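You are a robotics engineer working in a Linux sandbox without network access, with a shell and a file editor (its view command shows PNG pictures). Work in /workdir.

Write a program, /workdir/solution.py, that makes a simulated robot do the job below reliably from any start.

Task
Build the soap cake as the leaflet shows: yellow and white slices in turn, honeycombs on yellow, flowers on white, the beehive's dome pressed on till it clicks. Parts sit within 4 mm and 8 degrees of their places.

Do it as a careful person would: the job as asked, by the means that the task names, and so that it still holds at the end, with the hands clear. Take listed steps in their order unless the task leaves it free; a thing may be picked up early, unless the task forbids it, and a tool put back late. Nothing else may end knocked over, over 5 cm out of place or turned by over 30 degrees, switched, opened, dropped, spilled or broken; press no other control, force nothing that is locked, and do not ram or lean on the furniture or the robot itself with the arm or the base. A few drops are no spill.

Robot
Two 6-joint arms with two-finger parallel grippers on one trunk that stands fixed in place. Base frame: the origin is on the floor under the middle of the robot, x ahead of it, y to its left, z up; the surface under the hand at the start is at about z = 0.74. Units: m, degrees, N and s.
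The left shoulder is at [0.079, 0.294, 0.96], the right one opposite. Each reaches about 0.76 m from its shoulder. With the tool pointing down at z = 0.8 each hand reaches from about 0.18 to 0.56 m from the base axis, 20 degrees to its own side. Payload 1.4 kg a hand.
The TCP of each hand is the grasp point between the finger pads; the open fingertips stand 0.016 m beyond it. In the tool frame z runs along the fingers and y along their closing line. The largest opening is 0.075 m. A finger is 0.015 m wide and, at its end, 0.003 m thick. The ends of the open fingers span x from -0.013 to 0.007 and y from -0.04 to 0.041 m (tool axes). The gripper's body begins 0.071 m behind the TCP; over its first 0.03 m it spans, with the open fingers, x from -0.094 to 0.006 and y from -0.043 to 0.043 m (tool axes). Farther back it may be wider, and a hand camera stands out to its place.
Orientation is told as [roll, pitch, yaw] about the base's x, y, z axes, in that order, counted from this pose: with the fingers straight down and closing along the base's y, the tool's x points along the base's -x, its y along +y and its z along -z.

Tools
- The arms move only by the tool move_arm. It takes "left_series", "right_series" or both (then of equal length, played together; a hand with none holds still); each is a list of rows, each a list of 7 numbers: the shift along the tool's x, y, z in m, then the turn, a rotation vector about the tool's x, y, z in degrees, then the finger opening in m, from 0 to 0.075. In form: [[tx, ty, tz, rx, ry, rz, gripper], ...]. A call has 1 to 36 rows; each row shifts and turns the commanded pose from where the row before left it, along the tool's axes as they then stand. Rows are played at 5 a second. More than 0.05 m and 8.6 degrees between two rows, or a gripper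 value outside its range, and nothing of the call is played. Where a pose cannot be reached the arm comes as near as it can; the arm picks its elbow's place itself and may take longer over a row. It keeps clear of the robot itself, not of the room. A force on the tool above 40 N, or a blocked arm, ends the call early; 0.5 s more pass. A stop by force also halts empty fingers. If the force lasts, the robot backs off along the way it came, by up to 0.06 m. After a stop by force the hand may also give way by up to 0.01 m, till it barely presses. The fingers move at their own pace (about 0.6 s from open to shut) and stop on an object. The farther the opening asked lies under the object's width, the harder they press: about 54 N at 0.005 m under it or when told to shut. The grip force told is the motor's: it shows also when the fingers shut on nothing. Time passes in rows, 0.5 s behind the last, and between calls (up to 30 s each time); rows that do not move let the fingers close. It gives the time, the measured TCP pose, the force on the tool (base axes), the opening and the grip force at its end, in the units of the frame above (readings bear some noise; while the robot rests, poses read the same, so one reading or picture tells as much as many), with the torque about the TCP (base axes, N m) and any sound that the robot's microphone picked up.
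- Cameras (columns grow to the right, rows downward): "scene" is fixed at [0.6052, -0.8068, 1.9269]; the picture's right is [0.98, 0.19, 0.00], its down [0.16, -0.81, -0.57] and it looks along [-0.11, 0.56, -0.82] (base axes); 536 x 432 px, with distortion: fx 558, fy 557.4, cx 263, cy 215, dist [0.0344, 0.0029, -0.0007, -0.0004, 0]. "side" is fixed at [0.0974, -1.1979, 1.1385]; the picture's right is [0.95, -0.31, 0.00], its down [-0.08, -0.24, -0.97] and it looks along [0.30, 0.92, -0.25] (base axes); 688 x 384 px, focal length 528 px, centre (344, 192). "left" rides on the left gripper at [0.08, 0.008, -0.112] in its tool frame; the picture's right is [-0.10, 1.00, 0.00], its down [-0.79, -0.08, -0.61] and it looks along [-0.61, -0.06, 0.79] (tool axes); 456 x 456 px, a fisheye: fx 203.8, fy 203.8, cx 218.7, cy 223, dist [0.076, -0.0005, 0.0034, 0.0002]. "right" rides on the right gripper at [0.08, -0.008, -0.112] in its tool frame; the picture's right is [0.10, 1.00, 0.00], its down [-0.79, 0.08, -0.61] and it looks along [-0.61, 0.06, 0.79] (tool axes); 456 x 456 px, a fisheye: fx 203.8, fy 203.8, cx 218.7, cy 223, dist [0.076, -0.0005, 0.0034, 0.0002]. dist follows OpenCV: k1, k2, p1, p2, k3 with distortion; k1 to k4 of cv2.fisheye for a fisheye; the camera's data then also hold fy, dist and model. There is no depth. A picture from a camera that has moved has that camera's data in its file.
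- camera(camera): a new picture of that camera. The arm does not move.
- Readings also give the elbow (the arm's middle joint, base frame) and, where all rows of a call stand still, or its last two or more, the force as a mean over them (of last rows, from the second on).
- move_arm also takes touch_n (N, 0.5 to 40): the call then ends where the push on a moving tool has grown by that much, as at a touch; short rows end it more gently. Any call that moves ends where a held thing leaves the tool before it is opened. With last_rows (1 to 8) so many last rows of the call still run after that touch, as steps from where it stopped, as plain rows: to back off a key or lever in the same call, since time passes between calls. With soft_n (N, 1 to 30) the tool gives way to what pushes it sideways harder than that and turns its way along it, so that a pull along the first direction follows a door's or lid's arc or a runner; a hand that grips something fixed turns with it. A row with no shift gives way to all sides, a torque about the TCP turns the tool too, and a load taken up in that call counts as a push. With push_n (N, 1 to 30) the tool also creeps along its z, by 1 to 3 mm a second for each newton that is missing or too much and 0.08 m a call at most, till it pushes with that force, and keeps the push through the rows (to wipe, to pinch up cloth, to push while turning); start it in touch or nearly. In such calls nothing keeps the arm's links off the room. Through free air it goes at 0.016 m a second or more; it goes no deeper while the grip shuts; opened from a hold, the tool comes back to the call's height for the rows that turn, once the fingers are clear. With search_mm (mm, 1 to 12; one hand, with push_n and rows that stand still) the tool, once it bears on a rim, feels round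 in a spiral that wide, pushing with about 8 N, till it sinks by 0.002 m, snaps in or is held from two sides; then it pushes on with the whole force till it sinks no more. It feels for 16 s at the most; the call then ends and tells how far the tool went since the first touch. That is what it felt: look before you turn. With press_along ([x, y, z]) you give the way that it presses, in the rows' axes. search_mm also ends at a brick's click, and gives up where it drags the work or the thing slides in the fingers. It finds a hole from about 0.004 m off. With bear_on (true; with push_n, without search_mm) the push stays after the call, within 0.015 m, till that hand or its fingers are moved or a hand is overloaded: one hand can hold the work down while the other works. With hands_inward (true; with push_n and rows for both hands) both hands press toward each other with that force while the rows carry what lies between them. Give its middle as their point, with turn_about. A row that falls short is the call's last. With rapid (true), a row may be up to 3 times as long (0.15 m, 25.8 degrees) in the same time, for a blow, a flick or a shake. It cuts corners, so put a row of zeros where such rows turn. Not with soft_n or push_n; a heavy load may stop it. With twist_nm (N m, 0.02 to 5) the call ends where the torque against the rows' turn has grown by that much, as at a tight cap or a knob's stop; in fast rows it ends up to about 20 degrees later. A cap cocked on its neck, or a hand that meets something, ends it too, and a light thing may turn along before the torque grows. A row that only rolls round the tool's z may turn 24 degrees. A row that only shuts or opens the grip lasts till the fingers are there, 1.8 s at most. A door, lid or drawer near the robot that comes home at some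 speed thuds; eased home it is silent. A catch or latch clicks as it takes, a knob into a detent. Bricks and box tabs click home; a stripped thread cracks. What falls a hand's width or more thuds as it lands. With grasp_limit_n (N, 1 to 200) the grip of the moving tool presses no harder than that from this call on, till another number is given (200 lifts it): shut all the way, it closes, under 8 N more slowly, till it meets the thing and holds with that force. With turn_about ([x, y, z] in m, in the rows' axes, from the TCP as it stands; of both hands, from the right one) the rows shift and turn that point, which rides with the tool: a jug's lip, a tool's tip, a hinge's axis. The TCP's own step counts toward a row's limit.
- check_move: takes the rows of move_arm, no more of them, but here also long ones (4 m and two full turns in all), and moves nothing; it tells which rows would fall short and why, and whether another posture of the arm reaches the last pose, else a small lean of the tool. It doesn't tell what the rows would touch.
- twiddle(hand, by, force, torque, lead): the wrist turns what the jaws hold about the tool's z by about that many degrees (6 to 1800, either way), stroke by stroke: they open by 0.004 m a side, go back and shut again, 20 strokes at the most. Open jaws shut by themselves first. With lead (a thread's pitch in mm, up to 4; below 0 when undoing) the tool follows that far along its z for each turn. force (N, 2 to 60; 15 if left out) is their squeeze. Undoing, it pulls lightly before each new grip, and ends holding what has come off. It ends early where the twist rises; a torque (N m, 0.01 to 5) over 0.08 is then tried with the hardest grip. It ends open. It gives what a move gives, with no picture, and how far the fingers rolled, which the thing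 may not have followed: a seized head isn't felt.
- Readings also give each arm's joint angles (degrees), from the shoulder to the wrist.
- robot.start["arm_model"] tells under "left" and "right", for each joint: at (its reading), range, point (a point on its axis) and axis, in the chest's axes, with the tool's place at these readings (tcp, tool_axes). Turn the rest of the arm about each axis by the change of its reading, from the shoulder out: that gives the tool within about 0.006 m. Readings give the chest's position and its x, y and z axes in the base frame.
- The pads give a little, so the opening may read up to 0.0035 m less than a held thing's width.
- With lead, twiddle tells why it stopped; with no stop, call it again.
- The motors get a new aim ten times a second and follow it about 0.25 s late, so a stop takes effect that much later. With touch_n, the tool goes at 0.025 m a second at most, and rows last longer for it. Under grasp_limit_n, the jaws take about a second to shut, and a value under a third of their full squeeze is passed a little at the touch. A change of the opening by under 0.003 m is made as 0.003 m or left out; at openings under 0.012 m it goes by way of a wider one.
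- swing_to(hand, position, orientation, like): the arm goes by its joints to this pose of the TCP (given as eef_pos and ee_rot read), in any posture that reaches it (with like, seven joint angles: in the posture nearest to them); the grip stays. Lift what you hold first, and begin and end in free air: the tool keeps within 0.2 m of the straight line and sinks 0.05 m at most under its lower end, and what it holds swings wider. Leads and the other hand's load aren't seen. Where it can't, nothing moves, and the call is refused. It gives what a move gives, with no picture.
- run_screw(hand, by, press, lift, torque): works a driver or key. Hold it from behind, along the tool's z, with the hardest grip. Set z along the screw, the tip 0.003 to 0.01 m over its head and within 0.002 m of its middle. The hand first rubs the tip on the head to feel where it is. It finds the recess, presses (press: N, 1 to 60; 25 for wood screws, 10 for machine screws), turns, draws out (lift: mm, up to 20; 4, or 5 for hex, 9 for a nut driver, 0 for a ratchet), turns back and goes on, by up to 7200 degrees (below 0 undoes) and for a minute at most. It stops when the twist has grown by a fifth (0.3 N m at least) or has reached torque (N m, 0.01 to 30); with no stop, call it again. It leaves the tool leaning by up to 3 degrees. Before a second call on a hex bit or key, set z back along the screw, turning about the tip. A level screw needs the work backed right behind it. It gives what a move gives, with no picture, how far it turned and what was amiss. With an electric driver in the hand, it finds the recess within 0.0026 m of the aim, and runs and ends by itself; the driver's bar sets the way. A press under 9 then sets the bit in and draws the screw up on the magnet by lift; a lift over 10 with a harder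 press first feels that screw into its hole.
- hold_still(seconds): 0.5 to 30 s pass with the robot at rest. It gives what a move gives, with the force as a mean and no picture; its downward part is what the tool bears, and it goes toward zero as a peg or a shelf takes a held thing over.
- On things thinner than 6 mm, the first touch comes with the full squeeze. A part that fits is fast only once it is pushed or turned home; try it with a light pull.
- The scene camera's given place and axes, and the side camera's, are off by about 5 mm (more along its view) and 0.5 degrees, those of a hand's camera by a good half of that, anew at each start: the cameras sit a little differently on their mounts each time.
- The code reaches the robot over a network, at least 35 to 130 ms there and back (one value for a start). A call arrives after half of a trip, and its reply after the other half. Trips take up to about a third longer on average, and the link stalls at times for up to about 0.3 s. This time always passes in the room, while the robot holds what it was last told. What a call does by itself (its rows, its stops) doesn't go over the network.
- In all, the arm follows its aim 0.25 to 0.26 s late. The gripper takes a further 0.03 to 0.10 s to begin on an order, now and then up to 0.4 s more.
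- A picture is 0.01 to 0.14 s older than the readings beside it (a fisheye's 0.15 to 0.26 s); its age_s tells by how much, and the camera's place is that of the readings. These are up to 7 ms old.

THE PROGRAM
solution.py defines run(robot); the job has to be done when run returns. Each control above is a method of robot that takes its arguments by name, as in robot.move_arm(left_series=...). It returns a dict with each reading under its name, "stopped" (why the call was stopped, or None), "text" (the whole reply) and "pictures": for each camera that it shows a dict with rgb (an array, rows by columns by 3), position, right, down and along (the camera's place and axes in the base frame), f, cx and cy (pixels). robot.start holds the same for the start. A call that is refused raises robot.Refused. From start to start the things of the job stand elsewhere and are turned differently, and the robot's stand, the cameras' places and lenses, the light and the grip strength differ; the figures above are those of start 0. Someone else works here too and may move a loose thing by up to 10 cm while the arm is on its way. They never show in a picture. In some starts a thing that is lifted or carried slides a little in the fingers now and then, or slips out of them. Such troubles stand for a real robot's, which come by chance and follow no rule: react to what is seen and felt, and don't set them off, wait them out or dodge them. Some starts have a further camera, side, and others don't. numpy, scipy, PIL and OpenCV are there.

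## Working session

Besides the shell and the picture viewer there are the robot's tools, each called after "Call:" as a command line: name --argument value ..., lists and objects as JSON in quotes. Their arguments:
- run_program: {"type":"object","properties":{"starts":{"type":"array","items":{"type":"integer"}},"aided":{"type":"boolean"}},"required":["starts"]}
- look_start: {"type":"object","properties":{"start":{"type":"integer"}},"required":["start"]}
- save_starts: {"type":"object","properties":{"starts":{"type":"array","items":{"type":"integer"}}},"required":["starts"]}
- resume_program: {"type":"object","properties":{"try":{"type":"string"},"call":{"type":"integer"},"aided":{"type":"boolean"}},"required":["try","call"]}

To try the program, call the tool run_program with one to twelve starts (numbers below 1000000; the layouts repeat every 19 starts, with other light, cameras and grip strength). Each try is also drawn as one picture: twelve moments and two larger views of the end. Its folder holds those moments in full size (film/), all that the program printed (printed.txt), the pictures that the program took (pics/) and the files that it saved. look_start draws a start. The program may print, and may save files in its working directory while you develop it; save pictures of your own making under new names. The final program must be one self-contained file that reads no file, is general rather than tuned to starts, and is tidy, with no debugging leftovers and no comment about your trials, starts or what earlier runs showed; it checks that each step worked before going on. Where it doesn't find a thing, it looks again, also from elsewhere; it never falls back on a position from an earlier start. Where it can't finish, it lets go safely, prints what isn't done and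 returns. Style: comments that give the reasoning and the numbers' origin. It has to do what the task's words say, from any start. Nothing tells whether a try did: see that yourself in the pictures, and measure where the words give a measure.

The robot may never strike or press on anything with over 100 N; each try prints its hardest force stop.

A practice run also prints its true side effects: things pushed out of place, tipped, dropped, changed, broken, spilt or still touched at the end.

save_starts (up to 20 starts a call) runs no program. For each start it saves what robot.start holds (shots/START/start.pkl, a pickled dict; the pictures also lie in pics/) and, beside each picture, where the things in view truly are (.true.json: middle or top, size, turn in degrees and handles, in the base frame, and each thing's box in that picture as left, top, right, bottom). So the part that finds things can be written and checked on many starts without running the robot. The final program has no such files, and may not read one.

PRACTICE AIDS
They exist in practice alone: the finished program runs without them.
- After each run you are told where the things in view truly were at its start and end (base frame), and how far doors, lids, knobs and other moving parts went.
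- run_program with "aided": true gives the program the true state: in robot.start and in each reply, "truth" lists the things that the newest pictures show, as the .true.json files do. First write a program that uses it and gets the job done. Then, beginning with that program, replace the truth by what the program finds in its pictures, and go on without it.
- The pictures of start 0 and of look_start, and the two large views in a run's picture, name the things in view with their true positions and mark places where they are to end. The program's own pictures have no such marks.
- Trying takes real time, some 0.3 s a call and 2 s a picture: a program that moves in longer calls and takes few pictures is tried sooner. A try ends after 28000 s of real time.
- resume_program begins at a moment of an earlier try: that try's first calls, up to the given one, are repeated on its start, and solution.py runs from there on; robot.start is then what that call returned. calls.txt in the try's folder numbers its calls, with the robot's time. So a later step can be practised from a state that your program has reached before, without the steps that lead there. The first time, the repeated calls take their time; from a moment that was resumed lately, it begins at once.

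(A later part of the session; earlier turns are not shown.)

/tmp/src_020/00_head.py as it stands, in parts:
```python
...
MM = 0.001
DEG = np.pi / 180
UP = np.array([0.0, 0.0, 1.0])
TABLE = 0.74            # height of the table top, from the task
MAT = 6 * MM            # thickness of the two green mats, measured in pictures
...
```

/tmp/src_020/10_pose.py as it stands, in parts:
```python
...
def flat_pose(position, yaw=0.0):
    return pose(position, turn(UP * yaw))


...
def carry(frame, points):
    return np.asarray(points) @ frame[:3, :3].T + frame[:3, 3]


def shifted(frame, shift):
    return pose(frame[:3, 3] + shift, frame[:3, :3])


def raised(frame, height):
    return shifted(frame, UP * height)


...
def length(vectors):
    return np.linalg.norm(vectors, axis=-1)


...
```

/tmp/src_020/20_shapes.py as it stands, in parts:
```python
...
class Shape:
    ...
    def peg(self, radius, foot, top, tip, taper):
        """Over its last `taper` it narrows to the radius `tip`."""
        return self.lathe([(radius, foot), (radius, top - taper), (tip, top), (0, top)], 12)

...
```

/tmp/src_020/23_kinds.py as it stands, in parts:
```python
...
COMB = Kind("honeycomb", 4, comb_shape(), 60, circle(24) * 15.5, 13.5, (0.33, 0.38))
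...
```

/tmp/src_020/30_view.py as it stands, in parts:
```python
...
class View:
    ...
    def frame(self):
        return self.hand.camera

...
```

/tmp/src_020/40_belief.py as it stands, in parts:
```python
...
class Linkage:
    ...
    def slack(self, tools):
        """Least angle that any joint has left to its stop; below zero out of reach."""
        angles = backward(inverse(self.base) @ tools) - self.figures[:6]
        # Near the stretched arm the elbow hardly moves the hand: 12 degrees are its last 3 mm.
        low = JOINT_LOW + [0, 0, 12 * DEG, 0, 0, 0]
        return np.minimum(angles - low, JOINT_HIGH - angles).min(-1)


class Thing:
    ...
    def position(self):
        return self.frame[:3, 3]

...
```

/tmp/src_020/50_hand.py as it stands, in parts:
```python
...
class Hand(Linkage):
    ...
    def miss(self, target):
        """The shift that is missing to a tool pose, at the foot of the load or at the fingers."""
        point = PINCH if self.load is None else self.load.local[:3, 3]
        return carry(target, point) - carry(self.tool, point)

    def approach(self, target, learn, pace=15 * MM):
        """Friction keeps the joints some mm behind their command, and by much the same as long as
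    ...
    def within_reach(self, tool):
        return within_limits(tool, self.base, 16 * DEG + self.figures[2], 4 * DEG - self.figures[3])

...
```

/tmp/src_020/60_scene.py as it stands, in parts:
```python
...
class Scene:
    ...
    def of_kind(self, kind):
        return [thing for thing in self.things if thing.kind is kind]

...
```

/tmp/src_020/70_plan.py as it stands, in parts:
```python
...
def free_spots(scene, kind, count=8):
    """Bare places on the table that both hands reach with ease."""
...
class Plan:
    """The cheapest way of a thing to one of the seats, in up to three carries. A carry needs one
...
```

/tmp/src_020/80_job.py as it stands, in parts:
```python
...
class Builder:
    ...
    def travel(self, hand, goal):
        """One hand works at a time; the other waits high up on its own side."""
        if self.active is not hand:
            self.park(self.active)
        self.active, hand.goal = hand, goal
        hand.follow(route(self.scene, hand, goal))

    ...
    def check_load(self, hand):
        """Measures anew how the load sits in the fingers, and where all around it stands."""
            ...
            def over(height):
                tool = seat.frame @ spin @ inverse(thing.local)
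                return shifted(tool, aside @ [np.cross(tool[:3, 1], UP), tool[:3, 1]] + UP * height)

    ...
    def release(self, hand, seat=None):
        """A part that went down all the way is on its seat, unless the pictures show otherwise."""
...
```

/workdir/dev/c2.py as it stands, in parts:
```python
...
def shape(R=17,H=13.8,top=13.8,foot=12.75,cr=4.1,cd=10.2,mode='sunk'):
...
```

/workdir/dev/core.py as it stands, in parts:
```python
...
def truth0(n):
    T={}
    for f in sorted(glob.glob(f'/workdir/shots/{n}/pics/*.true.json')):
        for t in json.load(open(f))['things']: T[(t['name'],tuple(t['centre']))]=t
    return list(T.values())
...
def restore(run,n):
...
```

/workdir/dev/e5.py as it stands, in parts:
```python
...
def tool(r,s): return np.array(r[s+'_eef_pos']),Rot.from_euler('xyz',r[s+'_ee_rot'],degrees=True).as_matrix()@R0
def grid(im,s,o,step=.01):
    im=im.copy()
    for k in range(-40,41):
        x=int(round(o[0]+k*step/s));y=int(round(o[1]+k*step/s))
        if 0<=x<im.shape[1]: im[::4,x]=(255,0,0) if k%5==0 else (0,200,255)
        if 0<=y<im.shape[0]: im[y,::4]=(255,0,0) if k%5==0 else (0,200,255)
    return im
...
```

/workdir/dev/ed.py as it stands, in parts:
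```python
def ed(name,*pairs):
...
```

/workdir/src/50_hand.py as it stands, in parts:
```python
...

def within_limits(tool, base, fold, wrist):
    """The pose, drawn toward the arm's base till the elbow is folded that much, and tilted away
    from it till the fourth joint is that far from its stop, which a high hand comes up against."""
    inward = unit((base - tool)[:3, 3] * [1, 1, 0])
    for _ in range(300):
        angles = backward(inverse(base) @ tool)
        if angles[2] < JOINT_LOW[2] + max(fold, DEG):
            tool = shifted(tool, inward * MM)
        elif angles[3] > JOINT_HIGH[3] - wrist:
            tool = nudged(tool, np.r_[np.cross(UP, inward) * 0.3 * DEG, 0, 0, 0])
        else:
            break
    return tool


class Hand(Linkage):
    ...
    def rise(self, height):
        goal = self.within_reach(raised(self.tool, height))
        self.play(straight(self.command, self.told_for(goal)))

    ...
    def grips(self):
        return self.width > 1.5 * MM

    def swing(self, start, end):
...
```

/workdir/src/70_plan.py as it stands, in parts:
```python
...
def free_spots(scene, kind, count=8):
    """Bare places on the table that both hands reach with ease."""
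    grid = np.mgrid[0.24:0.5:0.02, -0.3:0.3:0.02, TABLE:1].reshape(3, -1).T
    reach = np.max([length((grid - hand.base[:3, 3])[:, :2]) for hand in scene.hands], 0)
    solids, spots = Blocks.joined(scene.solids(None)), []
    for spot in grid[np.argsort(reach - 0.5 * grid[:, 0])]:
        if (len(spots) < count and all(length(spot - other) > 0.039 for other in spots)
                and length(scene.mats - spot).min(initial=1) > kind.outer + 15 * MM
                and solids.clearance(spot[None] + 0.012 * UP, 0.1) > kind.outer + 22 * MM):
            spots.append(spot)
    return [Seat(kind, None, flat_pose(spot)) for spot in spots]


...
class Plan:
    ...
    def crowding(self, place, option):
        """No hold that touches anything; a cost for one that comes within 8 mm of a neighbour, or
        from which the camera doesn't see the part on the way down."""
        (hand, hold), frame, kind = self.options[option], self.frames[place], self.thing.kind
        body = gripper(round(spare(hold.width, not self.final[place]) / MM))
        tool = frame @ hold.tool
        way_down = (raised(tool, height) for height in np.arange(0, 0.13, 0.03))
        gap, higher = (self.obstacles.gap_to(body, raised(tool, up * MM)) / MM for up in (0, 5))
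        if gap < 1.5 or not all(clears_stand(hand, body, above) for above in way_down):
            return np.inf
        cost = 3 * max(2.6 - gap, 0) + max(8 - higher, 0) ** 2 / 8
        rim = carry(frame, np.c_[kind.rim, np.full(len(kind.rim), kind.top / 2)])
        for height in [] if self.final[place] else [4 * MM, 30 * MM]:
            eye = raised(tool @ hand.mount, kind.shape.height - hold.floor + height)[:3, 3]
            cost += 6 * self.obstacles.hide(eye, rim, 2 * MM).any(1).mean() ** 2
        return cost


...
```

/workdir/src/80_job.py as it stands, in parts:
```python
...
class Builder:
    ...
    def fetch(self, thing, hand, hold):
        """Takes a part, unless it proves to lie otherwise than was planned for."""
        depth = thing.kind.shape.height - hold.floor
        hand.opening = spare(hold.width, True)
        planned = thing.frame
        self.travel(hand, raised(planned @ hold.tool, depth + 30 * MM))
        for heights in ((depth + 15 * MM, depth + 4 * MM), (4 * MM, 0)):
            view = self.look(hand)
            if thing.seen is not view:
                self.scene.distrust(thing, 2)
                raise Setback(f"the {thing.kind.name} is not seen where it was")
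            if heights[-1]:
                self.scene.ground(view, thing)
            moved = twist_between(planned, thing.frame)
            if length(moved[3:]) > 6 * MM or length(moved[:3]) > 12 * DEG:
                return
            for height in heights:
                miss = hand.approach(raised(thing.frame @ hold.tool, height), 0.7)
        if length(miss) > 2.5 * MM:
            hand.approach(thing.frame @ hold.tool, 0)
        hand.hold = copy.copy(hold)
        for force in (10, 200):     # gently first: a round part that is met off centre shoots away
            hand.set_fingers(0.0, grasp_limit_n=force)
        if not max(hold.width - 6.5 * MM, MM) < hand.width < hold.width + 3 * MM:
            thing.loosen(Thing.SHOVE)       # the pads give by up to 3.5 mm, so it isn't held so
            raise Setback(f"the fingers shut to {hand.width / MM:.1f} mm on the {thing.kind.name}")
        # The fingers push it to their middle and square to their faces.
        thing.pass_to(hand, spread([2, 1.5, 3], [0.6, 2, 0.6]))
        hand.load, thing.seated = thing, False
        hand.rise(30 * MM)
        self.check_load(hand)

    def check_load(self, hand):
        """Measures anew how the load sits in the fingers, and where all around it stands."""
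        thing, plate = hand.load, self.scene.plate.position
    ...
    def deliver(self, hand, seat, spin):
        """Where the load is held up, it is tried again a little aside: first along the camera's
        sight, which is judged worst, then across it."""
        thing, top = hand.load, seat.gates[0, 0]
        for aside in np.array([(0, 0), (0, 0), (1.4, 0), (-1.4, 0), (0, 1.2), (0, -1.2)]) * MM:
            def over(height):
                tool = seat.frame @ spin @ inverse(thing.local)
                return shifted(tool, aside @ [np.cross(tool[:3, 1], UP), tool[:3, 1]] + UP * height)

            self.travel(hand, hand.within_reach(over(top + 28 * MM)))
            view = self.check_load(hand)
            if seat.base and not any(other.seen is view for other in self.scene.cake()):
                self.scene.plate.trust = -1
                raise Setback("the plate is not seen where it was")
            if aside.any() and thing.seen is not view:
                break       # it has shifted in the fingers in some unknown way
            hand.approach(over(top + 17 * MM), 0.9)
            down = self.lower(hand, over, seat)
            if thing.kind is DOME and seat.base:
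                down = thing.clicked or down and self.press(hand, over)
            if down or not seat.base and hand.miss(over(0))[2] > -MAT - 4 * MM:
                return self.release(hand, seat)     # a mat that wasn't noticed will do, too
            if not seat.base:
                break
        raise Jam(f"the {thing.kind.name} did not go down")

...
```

```bash
cd /workdir && cat src/00_head.py src/23_kinds.py src/40_belief.py && cat dev/rec.py && cat dev/x_none.py && cat dev/tr.sh && ls runs | tail -20
```

```text
"""Builds the soap cake: yellow and white slices in turn, the beehive with its dome clicked on,
then honeycombs on the yellow slices and flowers on the white ones, in the leaflet's order.

The pegs leave about 1.5 mm of room, but the arms are read several degrees wrong. So nothing rests
on the readings alone. The shape of each thing is laid over the hand cameras' pictures, and one
Kalman filter learns from that where the things are, how a held part sits in the fingers, and how
each arm is off. Every step is chosen anew from that belief, so a part that has slipped or has been
moved is simply looked for and fetched again.
"""
import contextlib
import copy
import functools
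import itertools

import cv2
import numpy as np
from scipy.linalg import block_diag
from scipy.spatial import ConvexHull
from scipy.spatial.transform import Rotation

MM = 0.001
DEG = np.pi / 180
UP = np.array([0.0, 0.0, 1.0])
TABLE = 0.74            # height of the table top, from the task
MAT = 6 * MM            # thickness of the two green mats, measured in pictures
OPEN = 0.075            # widest opening of the fingers, from the task


class Kind:
    """A kind of thing: how many there are, the turn (degrees) after which one looks the same (0:
    it is round), the outline and height (mm) of its top face, and that face's tint. A tint is the
    logarithm of red over green and of green over blue, less the same for the grey table."""

    def __init__(self, name, count, shape, period, rim, top, tint):
        self.name, self.count, self.shape, self.period = name, count, shape, period * DEG
        self.rim, self.top, self.tint = rim * MM, top * MM, np.array(tint)
        self.inner, self.outer = length(self.rim).min(), length(shape.points[:, :2]).max()

    def likeness(self, tints):
        """From 0 to 1. Glare bleaches a tint down to half; its hue stays within 4 degrees."""
        share = np.clip(tints @ self.tint / (self.tint @ self.tint), 0.55, 1.25)
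        off = length(tints - share[..., None] * self.tint) / (0.02 + 0.05 * length(self.tint))
        return np.exp(-0.5 * off ** 2, dtype=np.float32)


def traced(corners, count=36):
    """Points evenly along a polygon."""
    corners = np.vstack([corners, corners[:1]])
    way = np.r_[0, np.cumsum(length(np.diff(corners, axis=0)))]
    at = (np.arange(count) + 0.5) / count * way[-1]
    return np.stack([np.interp(at, way, corners[:, axis]) for axis in (0, 1)], 1)


SLICE = slice_shape()
HONEY = (0.33, 0.63)        # the tints are measured in pictures, too
PLATE = Kind("plate", 1, plate_shape(), 45, circle(64) * 89, 19, (-0.02, -0.02))
YELLOW = Kind("yellow slice", 4, SLICE, 360, traced(WEDGE), 40.4, (0.18, 0.82))
WHITE = Kind("white slice", 4, SLICE, 360, traced(WEDGE), 40.4, (0.06, 0.12))
HIVE = Kind("hive base", 1, hive_shape(), 0, circle(24) * 25, 60, HONEY)
BIG_RING = Kind("big ring", 1, ring_shape(23.7, 2.3, 4.8), 0, circle(24) * 23, 14, HONEY)
SMALL_RING = Kind("small ring", 1, ring_shape(18.6, 2.2, 4.6), 0, circle(24) * 18, 14, HONEY)
DOME = Kind("dome", 1, dome_shape(), 0, circle(24) * 13.5, 11, HONEY)
COMB = Kind("honeycomb", 4, comb_shape(), 60, circle(24) * 15.5, 13.5, (0.33, 0.38))
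FLOWER = Kind("flower", 4, flower_shape(), 45, circle(24) * 15, 13, (0.49, -0.09))
LEAFLET = Kind("leaflet", 1, leaflet_shape(), 360, circle(24) * 10, 260, (0.03, 0.05))
PARTS = [YELLOW, WHITE, HIVE, BIG_RING, SMALL_RING, DOME, COMB, FLOWER]     # the leaflet's order


# ---------------------------------------------------------------------------------------------
# What is believed about the arms and the things: one Kalman filter over all of them
# ---------------------------------------------------------------------------------------------

class Belief:
    """The joint covariance. Each member owns a slot of it and takes its own corrections."""

    def __init__(self):
        self.covariance, self.members = np.zeros((0, 0)), []

    def add(self, member, doubt):
        member.slot = slice(len(self.covariance), len(self.covariance) + len(doubt))
        self.covariance = block_diag(self.covariance, doubt)
        self.members.append(member)

    def rates(self, member, own):
        """Rates over the whole state, from those over one member's slot."""
        result = np.zeros((len(own), len(self.covariance)))
        result[:, member.slot] = own
        return result

    def doubt(self, rates):
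        return rates @ self.covariance @ rates.T

    def restate(self, member, rates, noise):
        """The member's errors become these sums of the present errors, and some noise."""
        self.covariance[member.slot] = rates @ self.covariance
        self.covariance[:, member.slot] = self.covariance @ rates.T
        self.covariance[member.slot, member.slot] += noise

    def loosen(self, member, noise):
        self.covariance[member.slot, member.slot] += noise

    def fuse(self, rates, information, pull):
        """Takes in a measurement given as its information and information times its value."""
        cross = self.covariance @ rates.T
        gain = cross @ np.linalg.inv(np.eye(len(rates)) + information @ rates @ cross)
        self.covariance -= gain @ information @ cross.T
        self.covariance = (self.covariance + self.covariance.T) / 2
        step = gain @ pull
        for member in self.members:
            member.correct(step[member.slot])

    def insist(self, rates, gaps, deviations):
        """Takes in that these sums of errors equal the gaps."""
        weights = np.ones(len(rates)) / np.square(deviations)
        self.fuse(rates, np.diag(weights), weights * gaps)


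class Linkage:
    """Where an arm truly is, given its readings. Each joint is off by a fixed angle, by giving
    under its load, by play toward the side it last came from, and by a rest that changes as it
    turns. The arm's base and the camera on the hand are off by a twist each."""
    JOINTS, REST, BASE, MOUNT = slice(0, 24), slice(18, 24), slice(24, 30), slice(30, 36)
    REST_SIZE = 0.12 * DEG      # what stays unexplained when many pictures of the plate are fitted

    def __init__(self, belief, start, side):
        self.belief, self.side = belief, side
        model, picture = start["arm_model"][side], start["pictures"][side]
        chest = pose(start["chest position"], squared(start["chest axes"]))
        self.told_base = chest @ pose([*model["point"][0][:2], 0])
        told_tool = pose(start[side + "_eef_pos"], chest[:3, :3] @ squared(model["tool_axes"]))
        self.told_mount = inverse(told_tool) @ self.told_camera(picture)
        self.figures, self.came_from, self.told = np.zeros(36), np.zeros(6), told_tool
        self.angles = backward(inverse(self.told_base) @ told_tool)
        # The task gives 2 to 6 degrees for the whole arm, and 3 mm and 0.3 degrees for the camera.
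        joints = np.r_[[2.0] * 6, 0, 0.2, 0.3, 0.8, 0.8, 0, [0.1] * 6, [0.12] * 6] * DEG
        belief.add(self, block_diag(np.diag(joints ** 2), spread(0.6, 3), spread(0.4, 3)))
        self.refresh()

    @staticmethod
    def told_camera(picture):
        return pose(picture["position"], squared([picture[k] for k in ("right", "down", "along")]))

    def joint_rates(self, angles):
        loads = weight_torques(*forward(angles))
        return np.hstack([np.eye(6), np.diag(loads), np.diag(self.came_from), np.eye(6)])

    def refresh(self):
        joint_rates = self.joint_rates(self.angles)
        tool, points, axes = forward(self.angles + joint_rates @ self.figures[self.JOINTS])
        self.base = nudged(self.told_base, self.figures[self.BASE])
        self.mount = nudged(self.told_mount, self.figures[self.MOUNT])
        self.tool = self.base @ tool
        self.camera = self.tool @ self.mount
        twists = twist_axes(self.base[:3, :3]) @ joint_twists(points, axes, tool[:3, 3])
        self.own_rates = np.hstack([twists @ joint_rates,
                                    lever(self.tool[:3, 3] - self.base[:3, 3]), np.zeros((6, 6))])

    def correct(self, step):
        self.figures += step
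        self.refresh()

    def take_reading(self, told_tool):
        angles = backward(inverse(self.told_base) @ told_tool)
        moved, self.angles, self.told = angles - self.angles, angles, told_tool
        self.came_from = np.clip(self.came_from + moved / (0.15 * DEG), -1, 1)
        kept = np.ones(36)
        kept[self.REST] = np.exp(-np.abs(moved) / (15 * DEG)
                                 - 0.05 * np.minimum(np.abs(moved) / (0.3 * DEG), 1))
        self.figures *= kept
        self.belief.restate(self, self.belief.rates(self, np.diag(kept)),
                            np.diag((1 - kept ** 2) * self.REST_SIZE ** 2))
        self.refresh()

    def loosen(self):
        """In some postures the rest is larger, up to a few mm at the hand."""
        noise = np.zeros(36)
        noise[self.REST] = (2 * self.REST_SIZE) ** 2
        self.belief.loosen(self, np.diag(noise))

    def tool_rates(self, at):
        """Twist of a point that rides on the tool, for each error of the state."""
        return self.belief.rates(self, lever(at - self.tool[:3, 3]) @ self.own_rates)

    def camera_rates(self, at):
        mount = np.zeros((6, 36))
        mount[:, self.MOUNT] = lever(at - self.camera[:3, 3]) @ twist_axes(self.tool[:3, :3])
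        return self.tool_rates(at) + self.belief.rates(self, mount)

    def told_for(self, tool):
        """The pose that the robot will read when the tool truly has this pose."""
        true = angles = backward(inverse(self.base) @ tool)
        for _ in range(2):
            angles = true - self.joint_rates(angles) @ self.figures[self.JOINTS]
        return self.told_base @ forward(angles)[0]

    def slack(self, tools):
        """Least angle that any joint has left to its stop; below zero out of reach."""
        angles = backward(inverse(self.base) @ tools) - self.figures[:6]
        # Near the stretched arm the elbow hardly moves the hand: 12 degrees are its last 3 mm.
        low = JOINT_LOW + [0, 0, 12 * DEG, 0, 0, 0]
        return np.minimum(angles - low, JOINT_HIGH - angles).min(-1)


class Thing:
    """A thing of the job. While a hand holds it, its pose is kept in the tool's frame."""
    SHOVE = spread([4, 4, 8], [4, 4, 3])        # how far a standing thing may get by a touch
    SLIDE = spread(5, [1.5, 1.5, 4])            # a held thing slides mainly downward

    def __init__(self, belief, kind, frame, doubt):
        self.belief, self.kind, self.local, self.holder = belief, kind, frame, None
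        self.trust = 0      # pictures that showed it again, less those that should have
        self.seen = None    # the last view that showed it
        self.seated, self.clicked = False, False
        self.play = None    # how far it can still move on its seat
        belief.add(self, doubt)

    @property
    def frame(self):
        return self.local if self.holder is None else self.holder.tool @ self.local

    @property
    def position(self):
        return self.frame[:3, 3]

    def correct(self, step):
        self.local = nudged(self.local, step)

    def rates(self):
        if self.holder is None:
            return self.belief.rates(self, np.eye(6))
        return (self.belief.rates(self, twist_axes(self.holder.tool[:3, :3]))
                + self.holder.tool_rates(self.position))

    def loosen(self, noise):
        """It may have moved by itself, by this much (in base axes)."""
        axes = twist_axes(np.eye(3) if self.holder is None else self.holder.tool[:3, :3])
        self.belief.loosen(self, axes.T @ noise @ axes)

    def pass_to(self, holder, noise):
        """From now on it rides with this hand (None: it stands), give or take the noise."""
        frame, rates = self.frame, self.rates()
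        if holder is not None:
            rates = twist_axes(holder.tool[:3, :3].T) @ (rates - holder.tool_rates(self.position))
            frame = inverse(holder.tool) @ frame
        self.local, self.holder = frame, holder
        self.belief.restate(self, rates, noise)


class Swell:
    """The share by which a kind of thing looks larger than its shape, and so nearer than it is.
    Without it, many like pictures of one thing would make a wrong distance seem certain."""

    def __init__(self, belief, kind):
        self.share = 0.0
        belief.add(self, np.eye(1) * (0.15 * MM / kind.inner) ** 2)

    def correct(self, step):
        self.share += step[0]


import pickle as _pk, time as _tm, traceback as _tb
SHAPES=dict(plate=PLATE.shape,slice=SLICE,comb=COMB.shape,flower=FLOWER.shape,big=BIG_RING.shape,small=SMALL_RING.shape,hive=HIVE.shape,dome=DOME.shape,leaflet=LEAFLET.shape)
class Recorder:
    def __init__(s,robot): s._r=robot; s.start=robot.start; s.Refused=robot.Refused; s.log=[('start',{},s.slim(robot.start))]
    @staticmethod
    def slim(r):
        r=dict(r);r['pictures']={k:{a:b for a,b in p.items() if a!='rgb'} for k,p in r.get('pictures',{}).items()};return r
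    def __getattr__(s,name):
        if name.startswith('_'): raise AttributeError(name)
        def f(**kw):
            r=getattr(s._r,name)(**kw); s.log.append((name,kw,s.slim(r))); return r
        return f
_R=[None];_T=[];_V={}
def _n(): return len(_R[0].log)-1
def _t(*a): _T.append('%d '%_n()+' '.join(str(x) for x in a))
def _f(v,k=1): return '['+' '.join(('%.'+str(k)+'f')%x for x in np.ravel(v))+']'
def _wrap(cls,name,before=None,after=None):
    old=getattr(cls,name)
    def new(s,*a,**k):
        if before: before(s,*a,**k)
        r=old(s,*a,**k)
        if after: after(s,r,*a,**k)
        return r
    setattr(cls,name,new)
def _hd(h,T): 
    return 'head %.0f tilt %.0f slack %.0f'%(wrapped(np.arctan2(-T[0,1],T[1,1])-h.azimuth(T[:3,3]))/DEG,np.arcsin(np.clip(T[2,0],-1,1))/-DEG,h.slack(T)/DEG)
_F=[]
_wrap(Fit,'__init__',after=lambda s,r,*a,**k:_F.append(s))
_wrap(Scene,'accept',before=lambda s,fit,rates:setattr(fit,'taken',True))
def _studied(s,r,view):
    _V[_n()]=dict(cam=view.frame,side=view.hand.side,tool=view.hand.tool,things=[(t.kind.name,t.frame,t.trust,bool(t.holder),t.seen is view) for t in s.things],
      fits=[(f.outline.pixels.astype(np.float32),f.score,f.share,f.oddness,getattr(f,'taken',False),hasattr(f,'rates'),[k for k in SHAPES if SHAPES[k] is f.shape] or ['fing']) for f in _F if f.outline is not None]);_F.clear()
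    h=view.hand
    if h.load: 
        L=h.load.local@h.hold.tool;_t('   held',h.load.seen is view,'moved',_f(twist_between(inverse(h.hold.tool),h.load.local)/np.r_[[DEG]*3,[MM]*3]))
_wrap(Scene,'study',after=_studied)
def _played(h,r,c,*a,**k):
    x=[l for l in h.reply['text'].split('\n') if 'out of reach' in l or not l.startswith(('left','right','chest','time')) and 'so far' not in l]
    if x: _t('     text',x)
_S=[]
_wrap(Hand,'play',after=_played)
_wrap(Hand,'approach',after=lambda h,m,T,*a,**k:_t('    z %.1f'%((T[2,3]-TABLE)/MM),'miss',_f(m/MM),'lead',_f(h.lead/MM),'F',_f(h.reply[h.side+'_ft_force'],0)))
_wrap(Builder,'lower',after=lambda b,r,h,over,e:_t('   sunk',r,_f(h.miss(over(0))/MM)))
_wrap(Scene,'ground',before=lambda s,v,t:_S2.append(t.frame),after=lambda s,r,v,t:_t('   ground z %.1f lean %.1f -> z %.1f'%((_S2[-1][2,3]-TABLE)/MM,lean_of(_S2[-1])/DEG,(t.position[2]-TABLE)/MM),'swell %.1f%%'%(100*s.swells[t.kind].share)))
_S2=[]
_wrap(Scene,'regain',after=lambda s,r,v,t,sc:_t('   regain from %.2f'%sc.score,t.seen is v))
_wrap(Hand,'set_fingers',after=lambda h,r,o,**k:_t('   fingers %.1f -> %.1f, %.0f N'%(o/MM,h.width/MM,h.reply[h.side+'_finger_force'])))
_wrap(Builder,'fetch',before=lambda b,t,h,hold:_t('FETCH',t.kind.name,_f(t.position/MM,0),'lean %.0f'%(lean_of(t.frame)/DEG),h.side,'w %.0f floor %.0f'%(hold.width/MM,hold.floor/MM),_hd(h,t.frame@hold.tool)))
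def _off(seat,t):
    o=inverse(seat.frame)@t.frame;return _f(o[:3,3]/MM)+' yaw %.1f lean %.1f'%(wrapped(yaw_of(o),seat.kind.period or 1e-9)/DEG,lean_of(o)/DEG)
def _deliver(b,h,seat,spin): b._x=h.load;_t(' DELIVER','seat %d'%b.seats.index(seat) if seat.base else 'spot',_f(seat.frame[:3,3]/MM,0),_hd(h,seat.frame@spin@inverse(h.load.local)))
_wrap(Builder,'deliver',before=_deliver,after=lambda b,r,h,seat,spin:_t(' PLACED',_off(seat,b._x),'trust',b._x.trust))
_wrap(Seat,'take',before=lambda s,t:_t('   take',_off(s,t)))
_wrap(Builder,'press',before=lambda b,h,over:_S.append(over))
_wrap(Hand,'push_down',after=lambda h,r,f:_t('    press',f,h.load.clicked,'miss',_f(h.miss(_S[-1](0))/MM),_f(h.reply[h.side+'_ft_force'],0),'w %.1f'%(h.width/MM)))
_wrap(Builder,'find_parts',after=lambda b,r:_t('FOUND',' '.join(''.join(str(t.trust) for t in b.scene.of_kind(k)) or '-' for k in [PLATE]+PARTS)))
_wrap(Scene,'unsettle',before=lambda s,t,h:_t('   unsettle',t.kind.name,_f(t.position/MM,0),'held' if t.holder else 'seated' if t.seated else ''))
_wrap(Scene,'distrust',after=lambda s,r,t,d:d and _t('  distrust',t.kind.name,_f(t.position/MM,0),d,'->',t.trust))
_wrap(Scene,'discover_plate',after=lambda s,r,v:_t('PLATE',v.hand.side,v.hand.tied,s.plate and (_f(s.plate.position/MM),s.plate.trust)))
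_wrap(Builder,'recover',before=lambda b,*a:(_t('SETBACK',a[0],'' if isinstance(a[0],Setback) else ''.join(_tb.format_exception(a[0]))),_K.append(1),len(_K)==_MAXK+1 and 1/0))
_K=[];_MAXK=globals().get('_MAXK',10)
_B=[];_wrap(Builder,'__init__',after=lambda b,r,robot:_B.append(b))
def run(robot):
    r=_R[0]=Recorder(robot);t=_tm.time();c=_tm.process_time()
    try: job(r)
    except Exception: print(_tb.format_exc()[-900:]);_t('CRASH',_tb.format_exc())
    for s in _B[0].seats:
        if s.part: _t('END',s.kind.name,_off(s,s.part))
    _pk.dump(r.log,open('log.pkl','wb'));_pk.dump(_V,open('views.pkl','wb'));open('trace.txt','w').write('\n'.join(_T)+'\n')
    print('real %.0f cpu %.0f calls %d seated %d'%(_tm.time()-t,_tm.process_time()-c,len(r.log),sum(s.part is not None for s in _B[0].seats)))
#!/bin/bash
grep -v "  z \|held\|fingers\|ground\|sunk\|press\|END\|take\|unsettle" /workdir/runs/$1/trace.txt | cut -c1-${2:-110}
018_start49
018_start50
018_start54
018_start55
019_start57
019_start58
019_start61
019_start62
019_start63
019_start66
019_start67
019_start75
020_start76
020_start78
020_start79
020_start83
020_start85
020_start88
020_start90
020_start93
```

```bash
cd /workdir && cat dev/e1.py && python dev/e1.py 020 && dev/tr.sh 020_start79 | tail -22 && cat src/20_shapes.py | sed -n 60,137p
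```

```text
from core import *
import sys
ims=[]
for d in sorted(sum((glob.glob('/workdir/runs/%s_*'%r) for r in sys.argv[1:]),[])):
    run=d.split('/')[-1]
    F=sorted((f for f in glob.glob(d+'/pics/*.png') if '/000_' not in f),key=lambda f:int(f.split('/')[-1].split('_')[0]))
    im=np.array(Image.open(F[-1]).convert('RGB'))
    c=cv2.resize(im[60:260,122:322],None,fx=1.6,fy=1.6,interpolation=cv2.INTER_CUBIC)
    cv2.putText(c,run,(2,12),0,.45,(255,255,255));ims.append(c)
show(mont(ims,4))
612 FETCH honeycomb [360 -19 740] lean 0 left w 30 floor 3 head 77 tilt 8 slack 43
625  DELIVER seat 14 [491 112 795] head -68 tilt 7 slack 29
634   distrust honeycomb [175 6 742] 1 -> 0
638  PLACED [0.2 0.1 -0.0] yaw 0.3 lean 0.1 trust 4
669 CRASH Traceback (most recent call last):
  File "solution.py", line 2139, in run
    try: job(r)
         ~~~^^^
  File "solution.py", line 2072, in job
    builder.build()
    ~~~~~~~~~~~~~^^
  File "solution.py", line 2048, in build
    self.recover(setback)
    ~~~~~~~~~~~~^^^^^^^^^
  File "solution.py", line 2094, in new
    if before: before(s,*a,**k)
               ~~~~~~^^^^^^^^^^
  File "solution.py", line 2134, in <lambda>
    _wrap(Builder,'recover',before=lambda b,*a:(_t('SETBACK',a[0],'' if isinstance(a[0],Setback) else ''.join(
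                                                                                                              
ZeroDivisionError: division by zero

                   body.blocks.clearance(carry(inverse(frame), self.corners)))


def prism(outline, low, high):
    return np.array([[x, y, z] for x, y in outline for z in (low, high)], float)


class Shape:
    """Edge samples and blocks of one kind of thing. Sizes are given in mm."""
    SPACING = 2.5       # about 3 pixels at the distance of the fingertips
    CREASE = 52 * DEG   # blunter edges show only where they form the outline

    def __init__(self):
        self.samples, self.corners = [], []

    def line(self, start, end, faces=None, need=1, ridge=False, own=-1):
        """An edge between two faces. It shows when at least `need` of them face the camera; with
        need 0, when just one does. The block numbered `own` can't hide it."""
        start, end = np.asarray(start, float), np.asarray(end, float)
        faces = np.array([UP, -UP] if faces is None else faces)
        count = int(np.ceil(length(end - start) / self.SPACING))
        for step in range(count):
            point = start + (end - start) * (step + 0.5) / count
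            self.samples.append(np.r_[point * MM, (end - start) * MM / count, faces.ravel(),
                                      need, ridge, own])
        return self

    def loft(self, outline, profile, own):
        """The outline, scaled and raised along a profile of (scale, height) pairs."""
        rings = np.array([np.c_[outline * scale, np.full(len(outline), height)]
                          for scale, height in profile])
        ahead = np.roll(rings, -1, 1)
        faces = unit(np.cross(ahead[1:] - rings[:-1], rings[1:] - ahead[:-1]))

        def edge(start, end, left, right):
            sharp = left @ right < np.cos(self.CREASE)
            hollow = np.cross(left, right) @ (end - start) < 0
            if sharp or not hollow and left @ right < 0.9999:
                self.line(start, end, [left, right], sharp * (1 + hollow), own=own)

        for band, corner in itertools.product(range(len(faces)), range(len(outline))):
            edge(rings[band, corner], rings[band + 1, corner],
                 faces[band, corner - 1], faces[band, corner])
            if band:
                edge(rings[band, corner], ahead[band, corner],
                     faces[band, corner], faces[band - 1, corner])
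        return self

    def lathe(self, profile, count=32):
        widest = max(radius for radius, _ in profile)
        self.block(circle(12) * widest * 1.02, profile[0][1], profile[-1][1])
        return self.loft(circle(count), profile, own=len(self.corners) - 1)

    def peg(self, radius, foot, top, tip, taper):
        """Over its last `taper` it narrows to the radius `tip`."""
        return self.lathe([(radius, foot), (radius, top - taper), (tip, top), (0, top)], 12)

    def mark(self, outline, height):
        """An outline drawn on the top face."""
        for start, end in zip(outline, np.roll(outline, -1, 0)):
            self.line([*start, height], [*end, height], [UP, UP], own=0)
        return self

    def block(self, outline, low, high):
        self.corners.append(prism(outline, low, high) * MM)
        return self

    def done(self, crispness=1.0):
        """Blurred double edges and soft creases lower a right fit's score by `crispness`."""
        self.crispness = crispness
        data = np.array(self.samples)
        self.points, self.steps, self.left, self.right = np.split(data[:, :12], 4, 1)
        self.need, self.ridge, self.own = data[:, 12], data[:, 13] > 0, data[:, 14].astype(int)
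        self.blocks = Blocks.around(self.corners) if self.corners else None
        self.skin, self.height = self.points[::5], self.points[:, 2].max()
        return self
```

View /workdir/v/a.png

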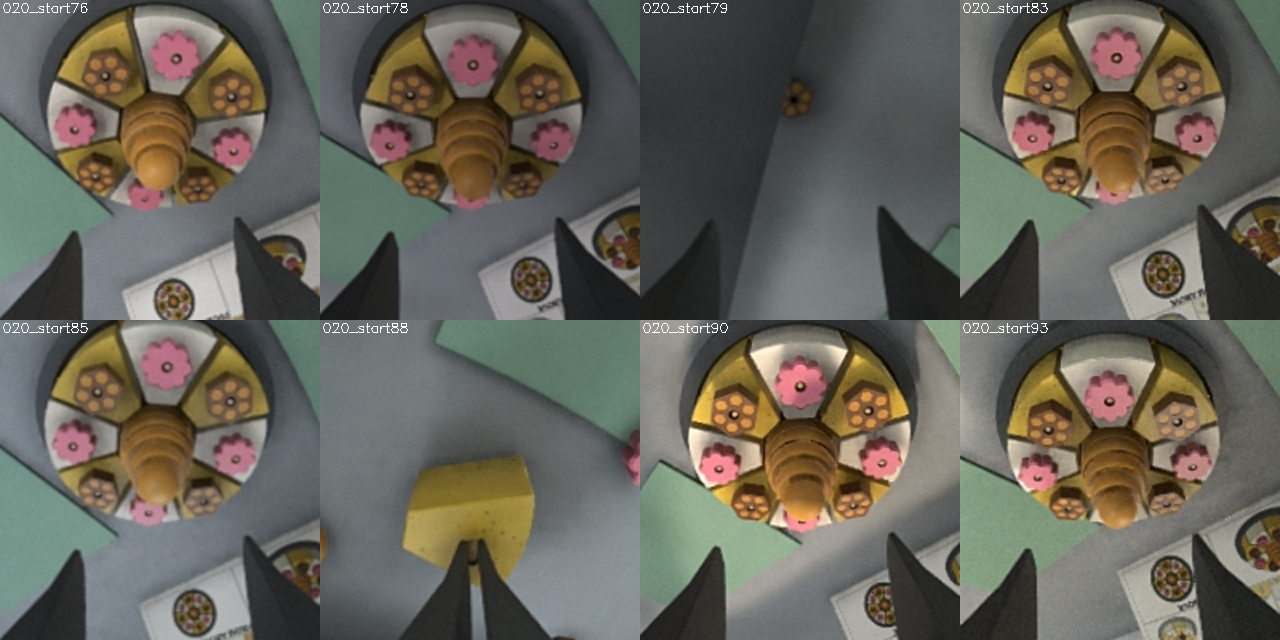

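```bash
cd /workdir/dev && cat > f9.py <<'E'
from core import *
import re
A=[]
for d in sorted(glob.glob('/workdir/runs/01[89]_*')+glob.glob('/workdir/runs/020_*')):
    L=open(d+'/trace.txt').read().split('\n');ind=False;zs=[]
    for i,l in enumerate(L):
        if 'DELIVER' in l: ind=True;head=l
        if 'PLACED' in l or 'SETBACK' in l or 'sunk' in l: ind=False
        m=re.match(r'(\d+)\s+z (\S+) .*F \[(.*)\]',l)
        if m and ind:
            # approaches that are followed by a picture (gate+9) or come just before one of those
            nxt=' '.join(L[i+1:i+4])
            if 'held' in nxt and 'sunk' not in nxt: A.append((float(m.group(3).split()[2]),d.split('/')[-1],int(m.group(1)),head[4:50]))
v=np.array([a[0] for a in A]);print(len(v),np.percentile(v,[0,1,50,90,99,99.9]))
for a in sorted(A,reverse=True)[:14]: print(a)
X=[]
for n in range(19):
    try: X.append(min(t['centre'][0] for t in truth0(n)))
    except Exception as e: pass
print(np.sort(X))
E
python f9.py
```

```text
3066 [-5.   -3.    0.    1.    5.35 29.  ]
(33.0, '020_start88', 143, ' DELIVER spot [260 100 740] head -45 tilt 8 sl')
(31.0, '020_start88', 209, ' DELIVER spot [320 140 740] head 92 tilt 8 sla')
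(30.0, '020_start88', 135, ' DELIVER seat 2 [485 113 754] head 23 tilt 8 s')
(29.0, '020_start88', 187, ' DELIVER spot [300 100 740] head -81 tilt 8 sl')
(29.0, '020_start88', 165, ' DELIVER spot [320 120 740] head -25 tilt 8 sl')
(29.0, '020_start88', 151, ' DELIVER spot [340 140 740] head -91 tilt 8 sl')
(29.0, '020_start88', 113, ' DELIVER spot [340 -40 740] head -40 tilt 8 sl')
(28.0, '020_start88', 131, ' DELIVER seat 2 [485 113 754] head 23 tilt 8 s')
(23.0, '020_start88', 112, ' DELIVER spot [340 -40 740] head -40 tilt 8 sl')
(23.0, '020_start88', 109, ' DELIVER spot [340 -40 740] head -40 tilt 8 sl')
(23.0, '019_start61', 481, ' DELIVER seat 8 [506 -48 754] head -104 tilt -')
(21.0, '019_start61', 485, ' DELIVER seat 8 [506 -48 754] head -104 tilt -')
(21.0, '019_start61', 477, ' DELIVER seat 8 [506 -48 754] head -104 tilt -')
(20.0, '020_start88', 127, ' DELIVER seat 2 [485 113 754] head 23 tilt 8 s')
[0.2  0.21 0.21 0.22 0.23 0.24 0.26 0.26 0.26 0.27 0.27 0.28 0.28 0.28 0.29 0.29 0.3  0.31 0.33]
```

```bash
cd /workdir/dev && sed -i "s/for a in sorted(A,reverse=True)\[:14\]: print(a)/for a in sorted((a for a in A if '88' not in a[1]),reverse=True)[:16]: print(a)/" f9.py && python f9.py && awk '$1>=462 && $1<=492' ../runs/019_start61/trace.txt | cut -c1-130
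```

```text
3066 [-5.   -3.    0.    1.    5.35 29.  ]
(23.0, '019_start61', 481, ' DELIVER seat 8 [506 -48 754] head -104 tilt -')
(21.0, '019_start61', 485, ' DELIVER seat 8 [506 -48 754] head -104 tilt -')
(21.0, '019_start61', 477, ' DELIVER seat 8 [506 -48 754] head -104 tilt -')
(19.0, '019_start61', 489, ' DELIVER seat 8 [506 -48 754] head -104 tilt -')
(18.0, '019_start61', 483, ' DELIVER seat 8 [506 -48 754] head -104 tilt -')
(15.0, '019_start61', 491, ' DELIVER seat 8 [506 -48 754] head -104 tilt -')
(15.0, '019_start61', 479, ' DELIVER seat 8 [506 -48 754] head -104 tilt -')
(14.0, '019_start61', 487, ' DELIVER seat 8 [506 -48 754] head -104 tilt -')
(14.0, '019_start61', 475, ' DELIVER seat 8 [506 -48 754] head -104 tilt -')
(10.0, '019_start61', 478, ' DELIVER seat 8 [506 -48 754] head -104 tilt -')
(9.0, '019_start61', 482, ' DELIVER seat 8 [506 -48 754] head -104 tilt -')
(8.0, '019_start61', 474, ' DELIVER seat 8 [506 -48 754] head -104 tilt -')
(6.0, '019_start61', 490, ' DELIVER seat 8 [506 -48 754] head -104 tilt -')
(6.0, '019_start61', 486, ' DELIVER seat 8 [506 -48 754] head -104 tilt -')
(5.0, '019_start62', 645, ' DELIVER seat 18 [492 -9 795] head 55 tilt 16 ')
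(5.0, '019_start61', 473, ' DELIVER seat 8 [506 -48 754] head -104 tilt -')
[0.2  0.21 0.21 0.22 0.23 0.24 0.26 0.26 0.26 0.27 0.27 0.28 0.28 0.28 0.29 0.29 0.3  0.31 0.33]
463    held True moved [-0.8 0.1 1.3 -1.6 1.0 -0.3]
463  DELIVER seat 8 [506 -48 754] head -104 tilt -16 slack 27
465    regain from 0.54 True
465    held True moved [-0.7 -6.8 -1.2 -5.4 0.7 -0.9]
466     z 131.9 miss [-0.3 5.1 0.9] lead [-0.3 4.6 0.8] F [0 0 0]
467     z 123.9 miss [-1.4 1.7 -0.2] lead [-1.1 5.6 0.7] F [-1 -0 -0]
468   distrust small ring [532 -188 745] 1 -> 3
468    held True moved [0.2 0.2 -0.6 0.3 0.1 -0.2]
469     z 117.7 miss [0.6 -1.4 0.7] lead [-0.8 4.9 1.0] F [0 -1 -1]
470     z 109.7 miss [1.5 -0.9 0.6] lead [-0.3 4.6 1.2] F [1 -0 0]
471     z 102.0 miss [1.9 -2.2 -4.7] lead [0.2 3.9 -0.2] F [-2 -1 2]
472     z 102.0 miss [2.5 -3.7 -3.7] lead [0.2 3.9 -2.1] F [0 -4 6]
473     z 102.0 miss [3.0 -4.0 -2.9] lead [0.2 3.9 -3.6] F [-5 -4 5]
474     z 102.0 miss [3.0 -4.7 -2.6] lead [0.2 3.9 -4.7] F [-5 -4 8]
475     z 94.0 miss [3.2 -5.6 -9.1] lead [2.2 0.5 -8.3] F [1 -6 14]
476    held True moved [0.0 0.1 -0.2 0.0 0.1 0.0]
477     z 88.0 miss [2.3 -5.7 -14.0] lead [3.3 -2.3 -11.3] F [0 -10 21]
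478     z 103.0 miss [2.2 -4.3 -0.0] lead [3.3 -2.3 -11.3] F [-5 -6 10]
479     z 94.0 miss [2.2 -5.1 -8.7] lead [4.6 -5.4 -14.0] F [-3 -9 15]
480    held True moved [0.1 0.1 0.0 0.0 -0.0 0.0]
481     z 88.0 miss [2.2 -5.8 -14.2] lead [5.7 -8.3 -14.0] F [-0 -10 23]
482     z 103.0 miss [1.1 -4.1 -2.0] lead [5.7 -8.3 -14.0] F [-5 -4 9]
483     z 94.0 miss [1.5 -4.8 -8.8] lead [6.6 -11.2 -14.0] F [-3 -8 18]
484    held True moved [0.2 0.1 -0.1 0.1 -0.1 0.0]
485     z 88.0 miss [3.1 -5.4 -12.8] lead [8.1 -13.9 -14.0] F [2 -8 21]
486     z 103.0 miss [-0.5 -1.1 -1.9] lead [8.1 -13.9 -14.0] F [-4 -1 6]
487     z 94.0 miss [0.8 -3.0 -8.8] lead [8.6 -14.0 -14.0] F [-5 -5 14]
488    held True moved [0.1 0.1 -0.0 0.1 -0.0 -0.0]
489     z 88.0 miss [1.9 -5.5 -14.3] lead [9.6 -14.0 -14.0] F [-3 -7 19]
490     z 103.0 miss [-0.6 -1.5 -2.2] lead [9.6 -14.0 -14.0] F [-7 -2 6]
491     z 94.0 miss [0.7 -1.8 -8.1] lead [10.0 -14.0 -14.0] F [-3 -3 15]
492    held True moved [-0.2 0.1 -0.1 -0.0 0.1 0.1]
```

```bash
cd /workdir/dev && cat > e9.py <<'E'
from ed import ed
ed('50','''def within_limits(tool''','''def lifted(tool, height):
    """The pose that much higher. Fingers that lean in toward the robot's stand, within 5 cm of its
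    edge, come and go along their own length."""
    back = -tool[:3, 2]
    return shifted(tool, height * (back / back[2] if tool[0, 3] < 0.215 and back[0] > 0.5 else UP))


def within_limits(tool''',
'goal = self.within_reach(raised(self.tool, height))','goal = self.within_reach(lifted(self.tool, height))',
'''        return self.width > 1.5 * MM
''','''        """When a part slips out, the fingers shut on nothing, or on the tip of its peg."""
        return self.width > 0.35 * self.hold.width
''')
ed('70','''    """Bare places on the table that both hands reach with ease."""''',
'''    """Bare places on the table that both hands reach with ease, if possible so far from the stand
    that a part which is then moved doesn't end under it."""''',
'''np.argsort(reach - 0.5 * grid[:, 0])''','''np.argsort(reach - 0.5 * grid[:, 0] + 2 * np.maximum(0.28 - grid[:, 0], 0))''',
'''way_down = (raised(tool, height) for height in np.arange(0, 0.13, 0.03))''',
'''way_down = [tool] + [raised(lifted(tool, 30 * MM), up * MM) for up in (0, 30, 60, 90)]''',
'''eye = raised(tool @ hand.mount, kind.shape.height - hold.floor + height)[:3, 3]''',
'''eye = carry(lifted(tool, kind.shape.height - hold.floor + height), hand.mount[:3, 3])''')
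ed('80','self.travel(hand, raised(planned','self.travel(hand, lifted(planned',
'miss = hand.approach(raised(thing.frame','miss = hand.approach(lifted(thing.frame',
'''                self.check_load(hand)
                if length(hand.approach''','''                self.check_load(hand)
                if hand.push > 9:       # three times what free air reads: it bears on something
                    return False
                if length(hand.approach''',
'''            if down or not seat.base and hand.miss(over(0))[2] > -MAT - 4 * MM:
                return self.release(hand, seat)     # a mat that wasn't noticed will do, too
''','''            if not seat.base:       # an unnoticed mat will do, and a shifted load rests too early
                down = down or hand.miss(over(0))[2] > -MAT - 4 * MM or thing.seen is not view
            if down:
                return self.release(hand, seat)
''')
E
python e9.py && cat > p9.py <<'E'
from core import *
b=restore('020_start79',667)
sc=b.scene
for t in sc.things:
    if not t.seated: print(t.kind.name,t.position.round(3))
th=[t for t in sc.of_kind(COMB) if not t.seated][0]
seats=[s for s in b.seats if s.kind is COMB and not s.part]
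for x,y in [(None,0),(.17,0),(.165,0),(.16,0),(.175,.1),(.175,.2),(.175,.3),(.175,.4),(.19,0),(.19,.3),(.2,.3),(.22,.3),(.175,-.15)]:
    if x: th.local=flat_pose([x,y,TABLE],.3)
    t0=time.time();p=Plan(sc,th,seats)
    if p.cost<np.inf:
        T=th.frame@p.hold.tool;print(x,y,'cost %.1f'%p.cost,p.hand.side,'back',-T[:3,2],'slack %.0f'%(p.hand.slack(T)/DEG),'seat' if p.seat.base else 'spot','%.1fs'%(time.time()-t0))
    else: print(x,y,'none','%.1fs'%(time.time()-t0))
print([s.local[:2,3].round(2).tolist() for s in free_spots(sc,COMB)])
E
python p9.py; grep -n "def carry" -A6 ../src/10_pose.py
```

```text
leaflet [0.7  0.03 0.74]
flower [ 0.48 -0.18  0.75]
flower [ 0.48 -0.24  0.75]
flower [ 0.57 -0.27  0.75]
flower [ 0.39 -0.31  0.75]
honeycomb [0.17 0.01 0.74]
None 0 cost 18.7 left back [0.53 0.02 0.85] slack 36 seat 1.2s
0.17 0 cost 12.3 left back [0.51 0.16 0.85] slack 48 spot 0.8s
0.165 0 cost 14.4 left back [0.51 0.16 0.85] slack 49 spot 1.0s
0.16 0 cost 27.2 left back [0.53 0.02 0.85] slack 38 spot 3.6s
0.175 0.1 cost 11.5 left back [0.51 0.16 0.85] slack 50 spot 0.7s
0.175 0.2 cost 11.5 left back [0.51 0.16 0.85] slack 43 spot 0.5s
0.175 0.3 cost 11.5 left back [0.51 0.16 0.85] slack 42 spot 0.4s
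0.175 0.4 cost 11.5 left back [0.51 0.16 0.85] slack 41 spot 0.5s
0.19 0 cost 10.7 left back [0.39 0.12 0.91] slack 49 spot 0.7s
0.19 0.3 cost 10.7 left back [0.39 0.12 0.91] slack 39 spot 0.3s
0.2 0.3 cost 10.2 left back [ 0.2  -0.19  0.96] slack 30 spot 0.2s
0.22 0.3 cost 9.8 left back [ 0.1  -0.09  0.99] slack 28 spot 0.2s
0.175 -0.15 cost 11.4 right back [0.51 0.16 0.85] slack 38 spot 0.7s
[[0.28, 0.0], [0.32, 0.0], [0.36, -0.02], [0.28, -0.04], [0.28, 0.04], [0.32, -0.04], [0.32, 0.04], [0.36, -0.06]]
23:def carry(frame, points):
24-    return np.asarray(points) @ frame[:3, :3].T + frame[:3, 3]
25-
26-
27-def shifted(frame, shift):
28-    return pose(frame[:3, 3] + shift, frame[:3, :3])
29-
```

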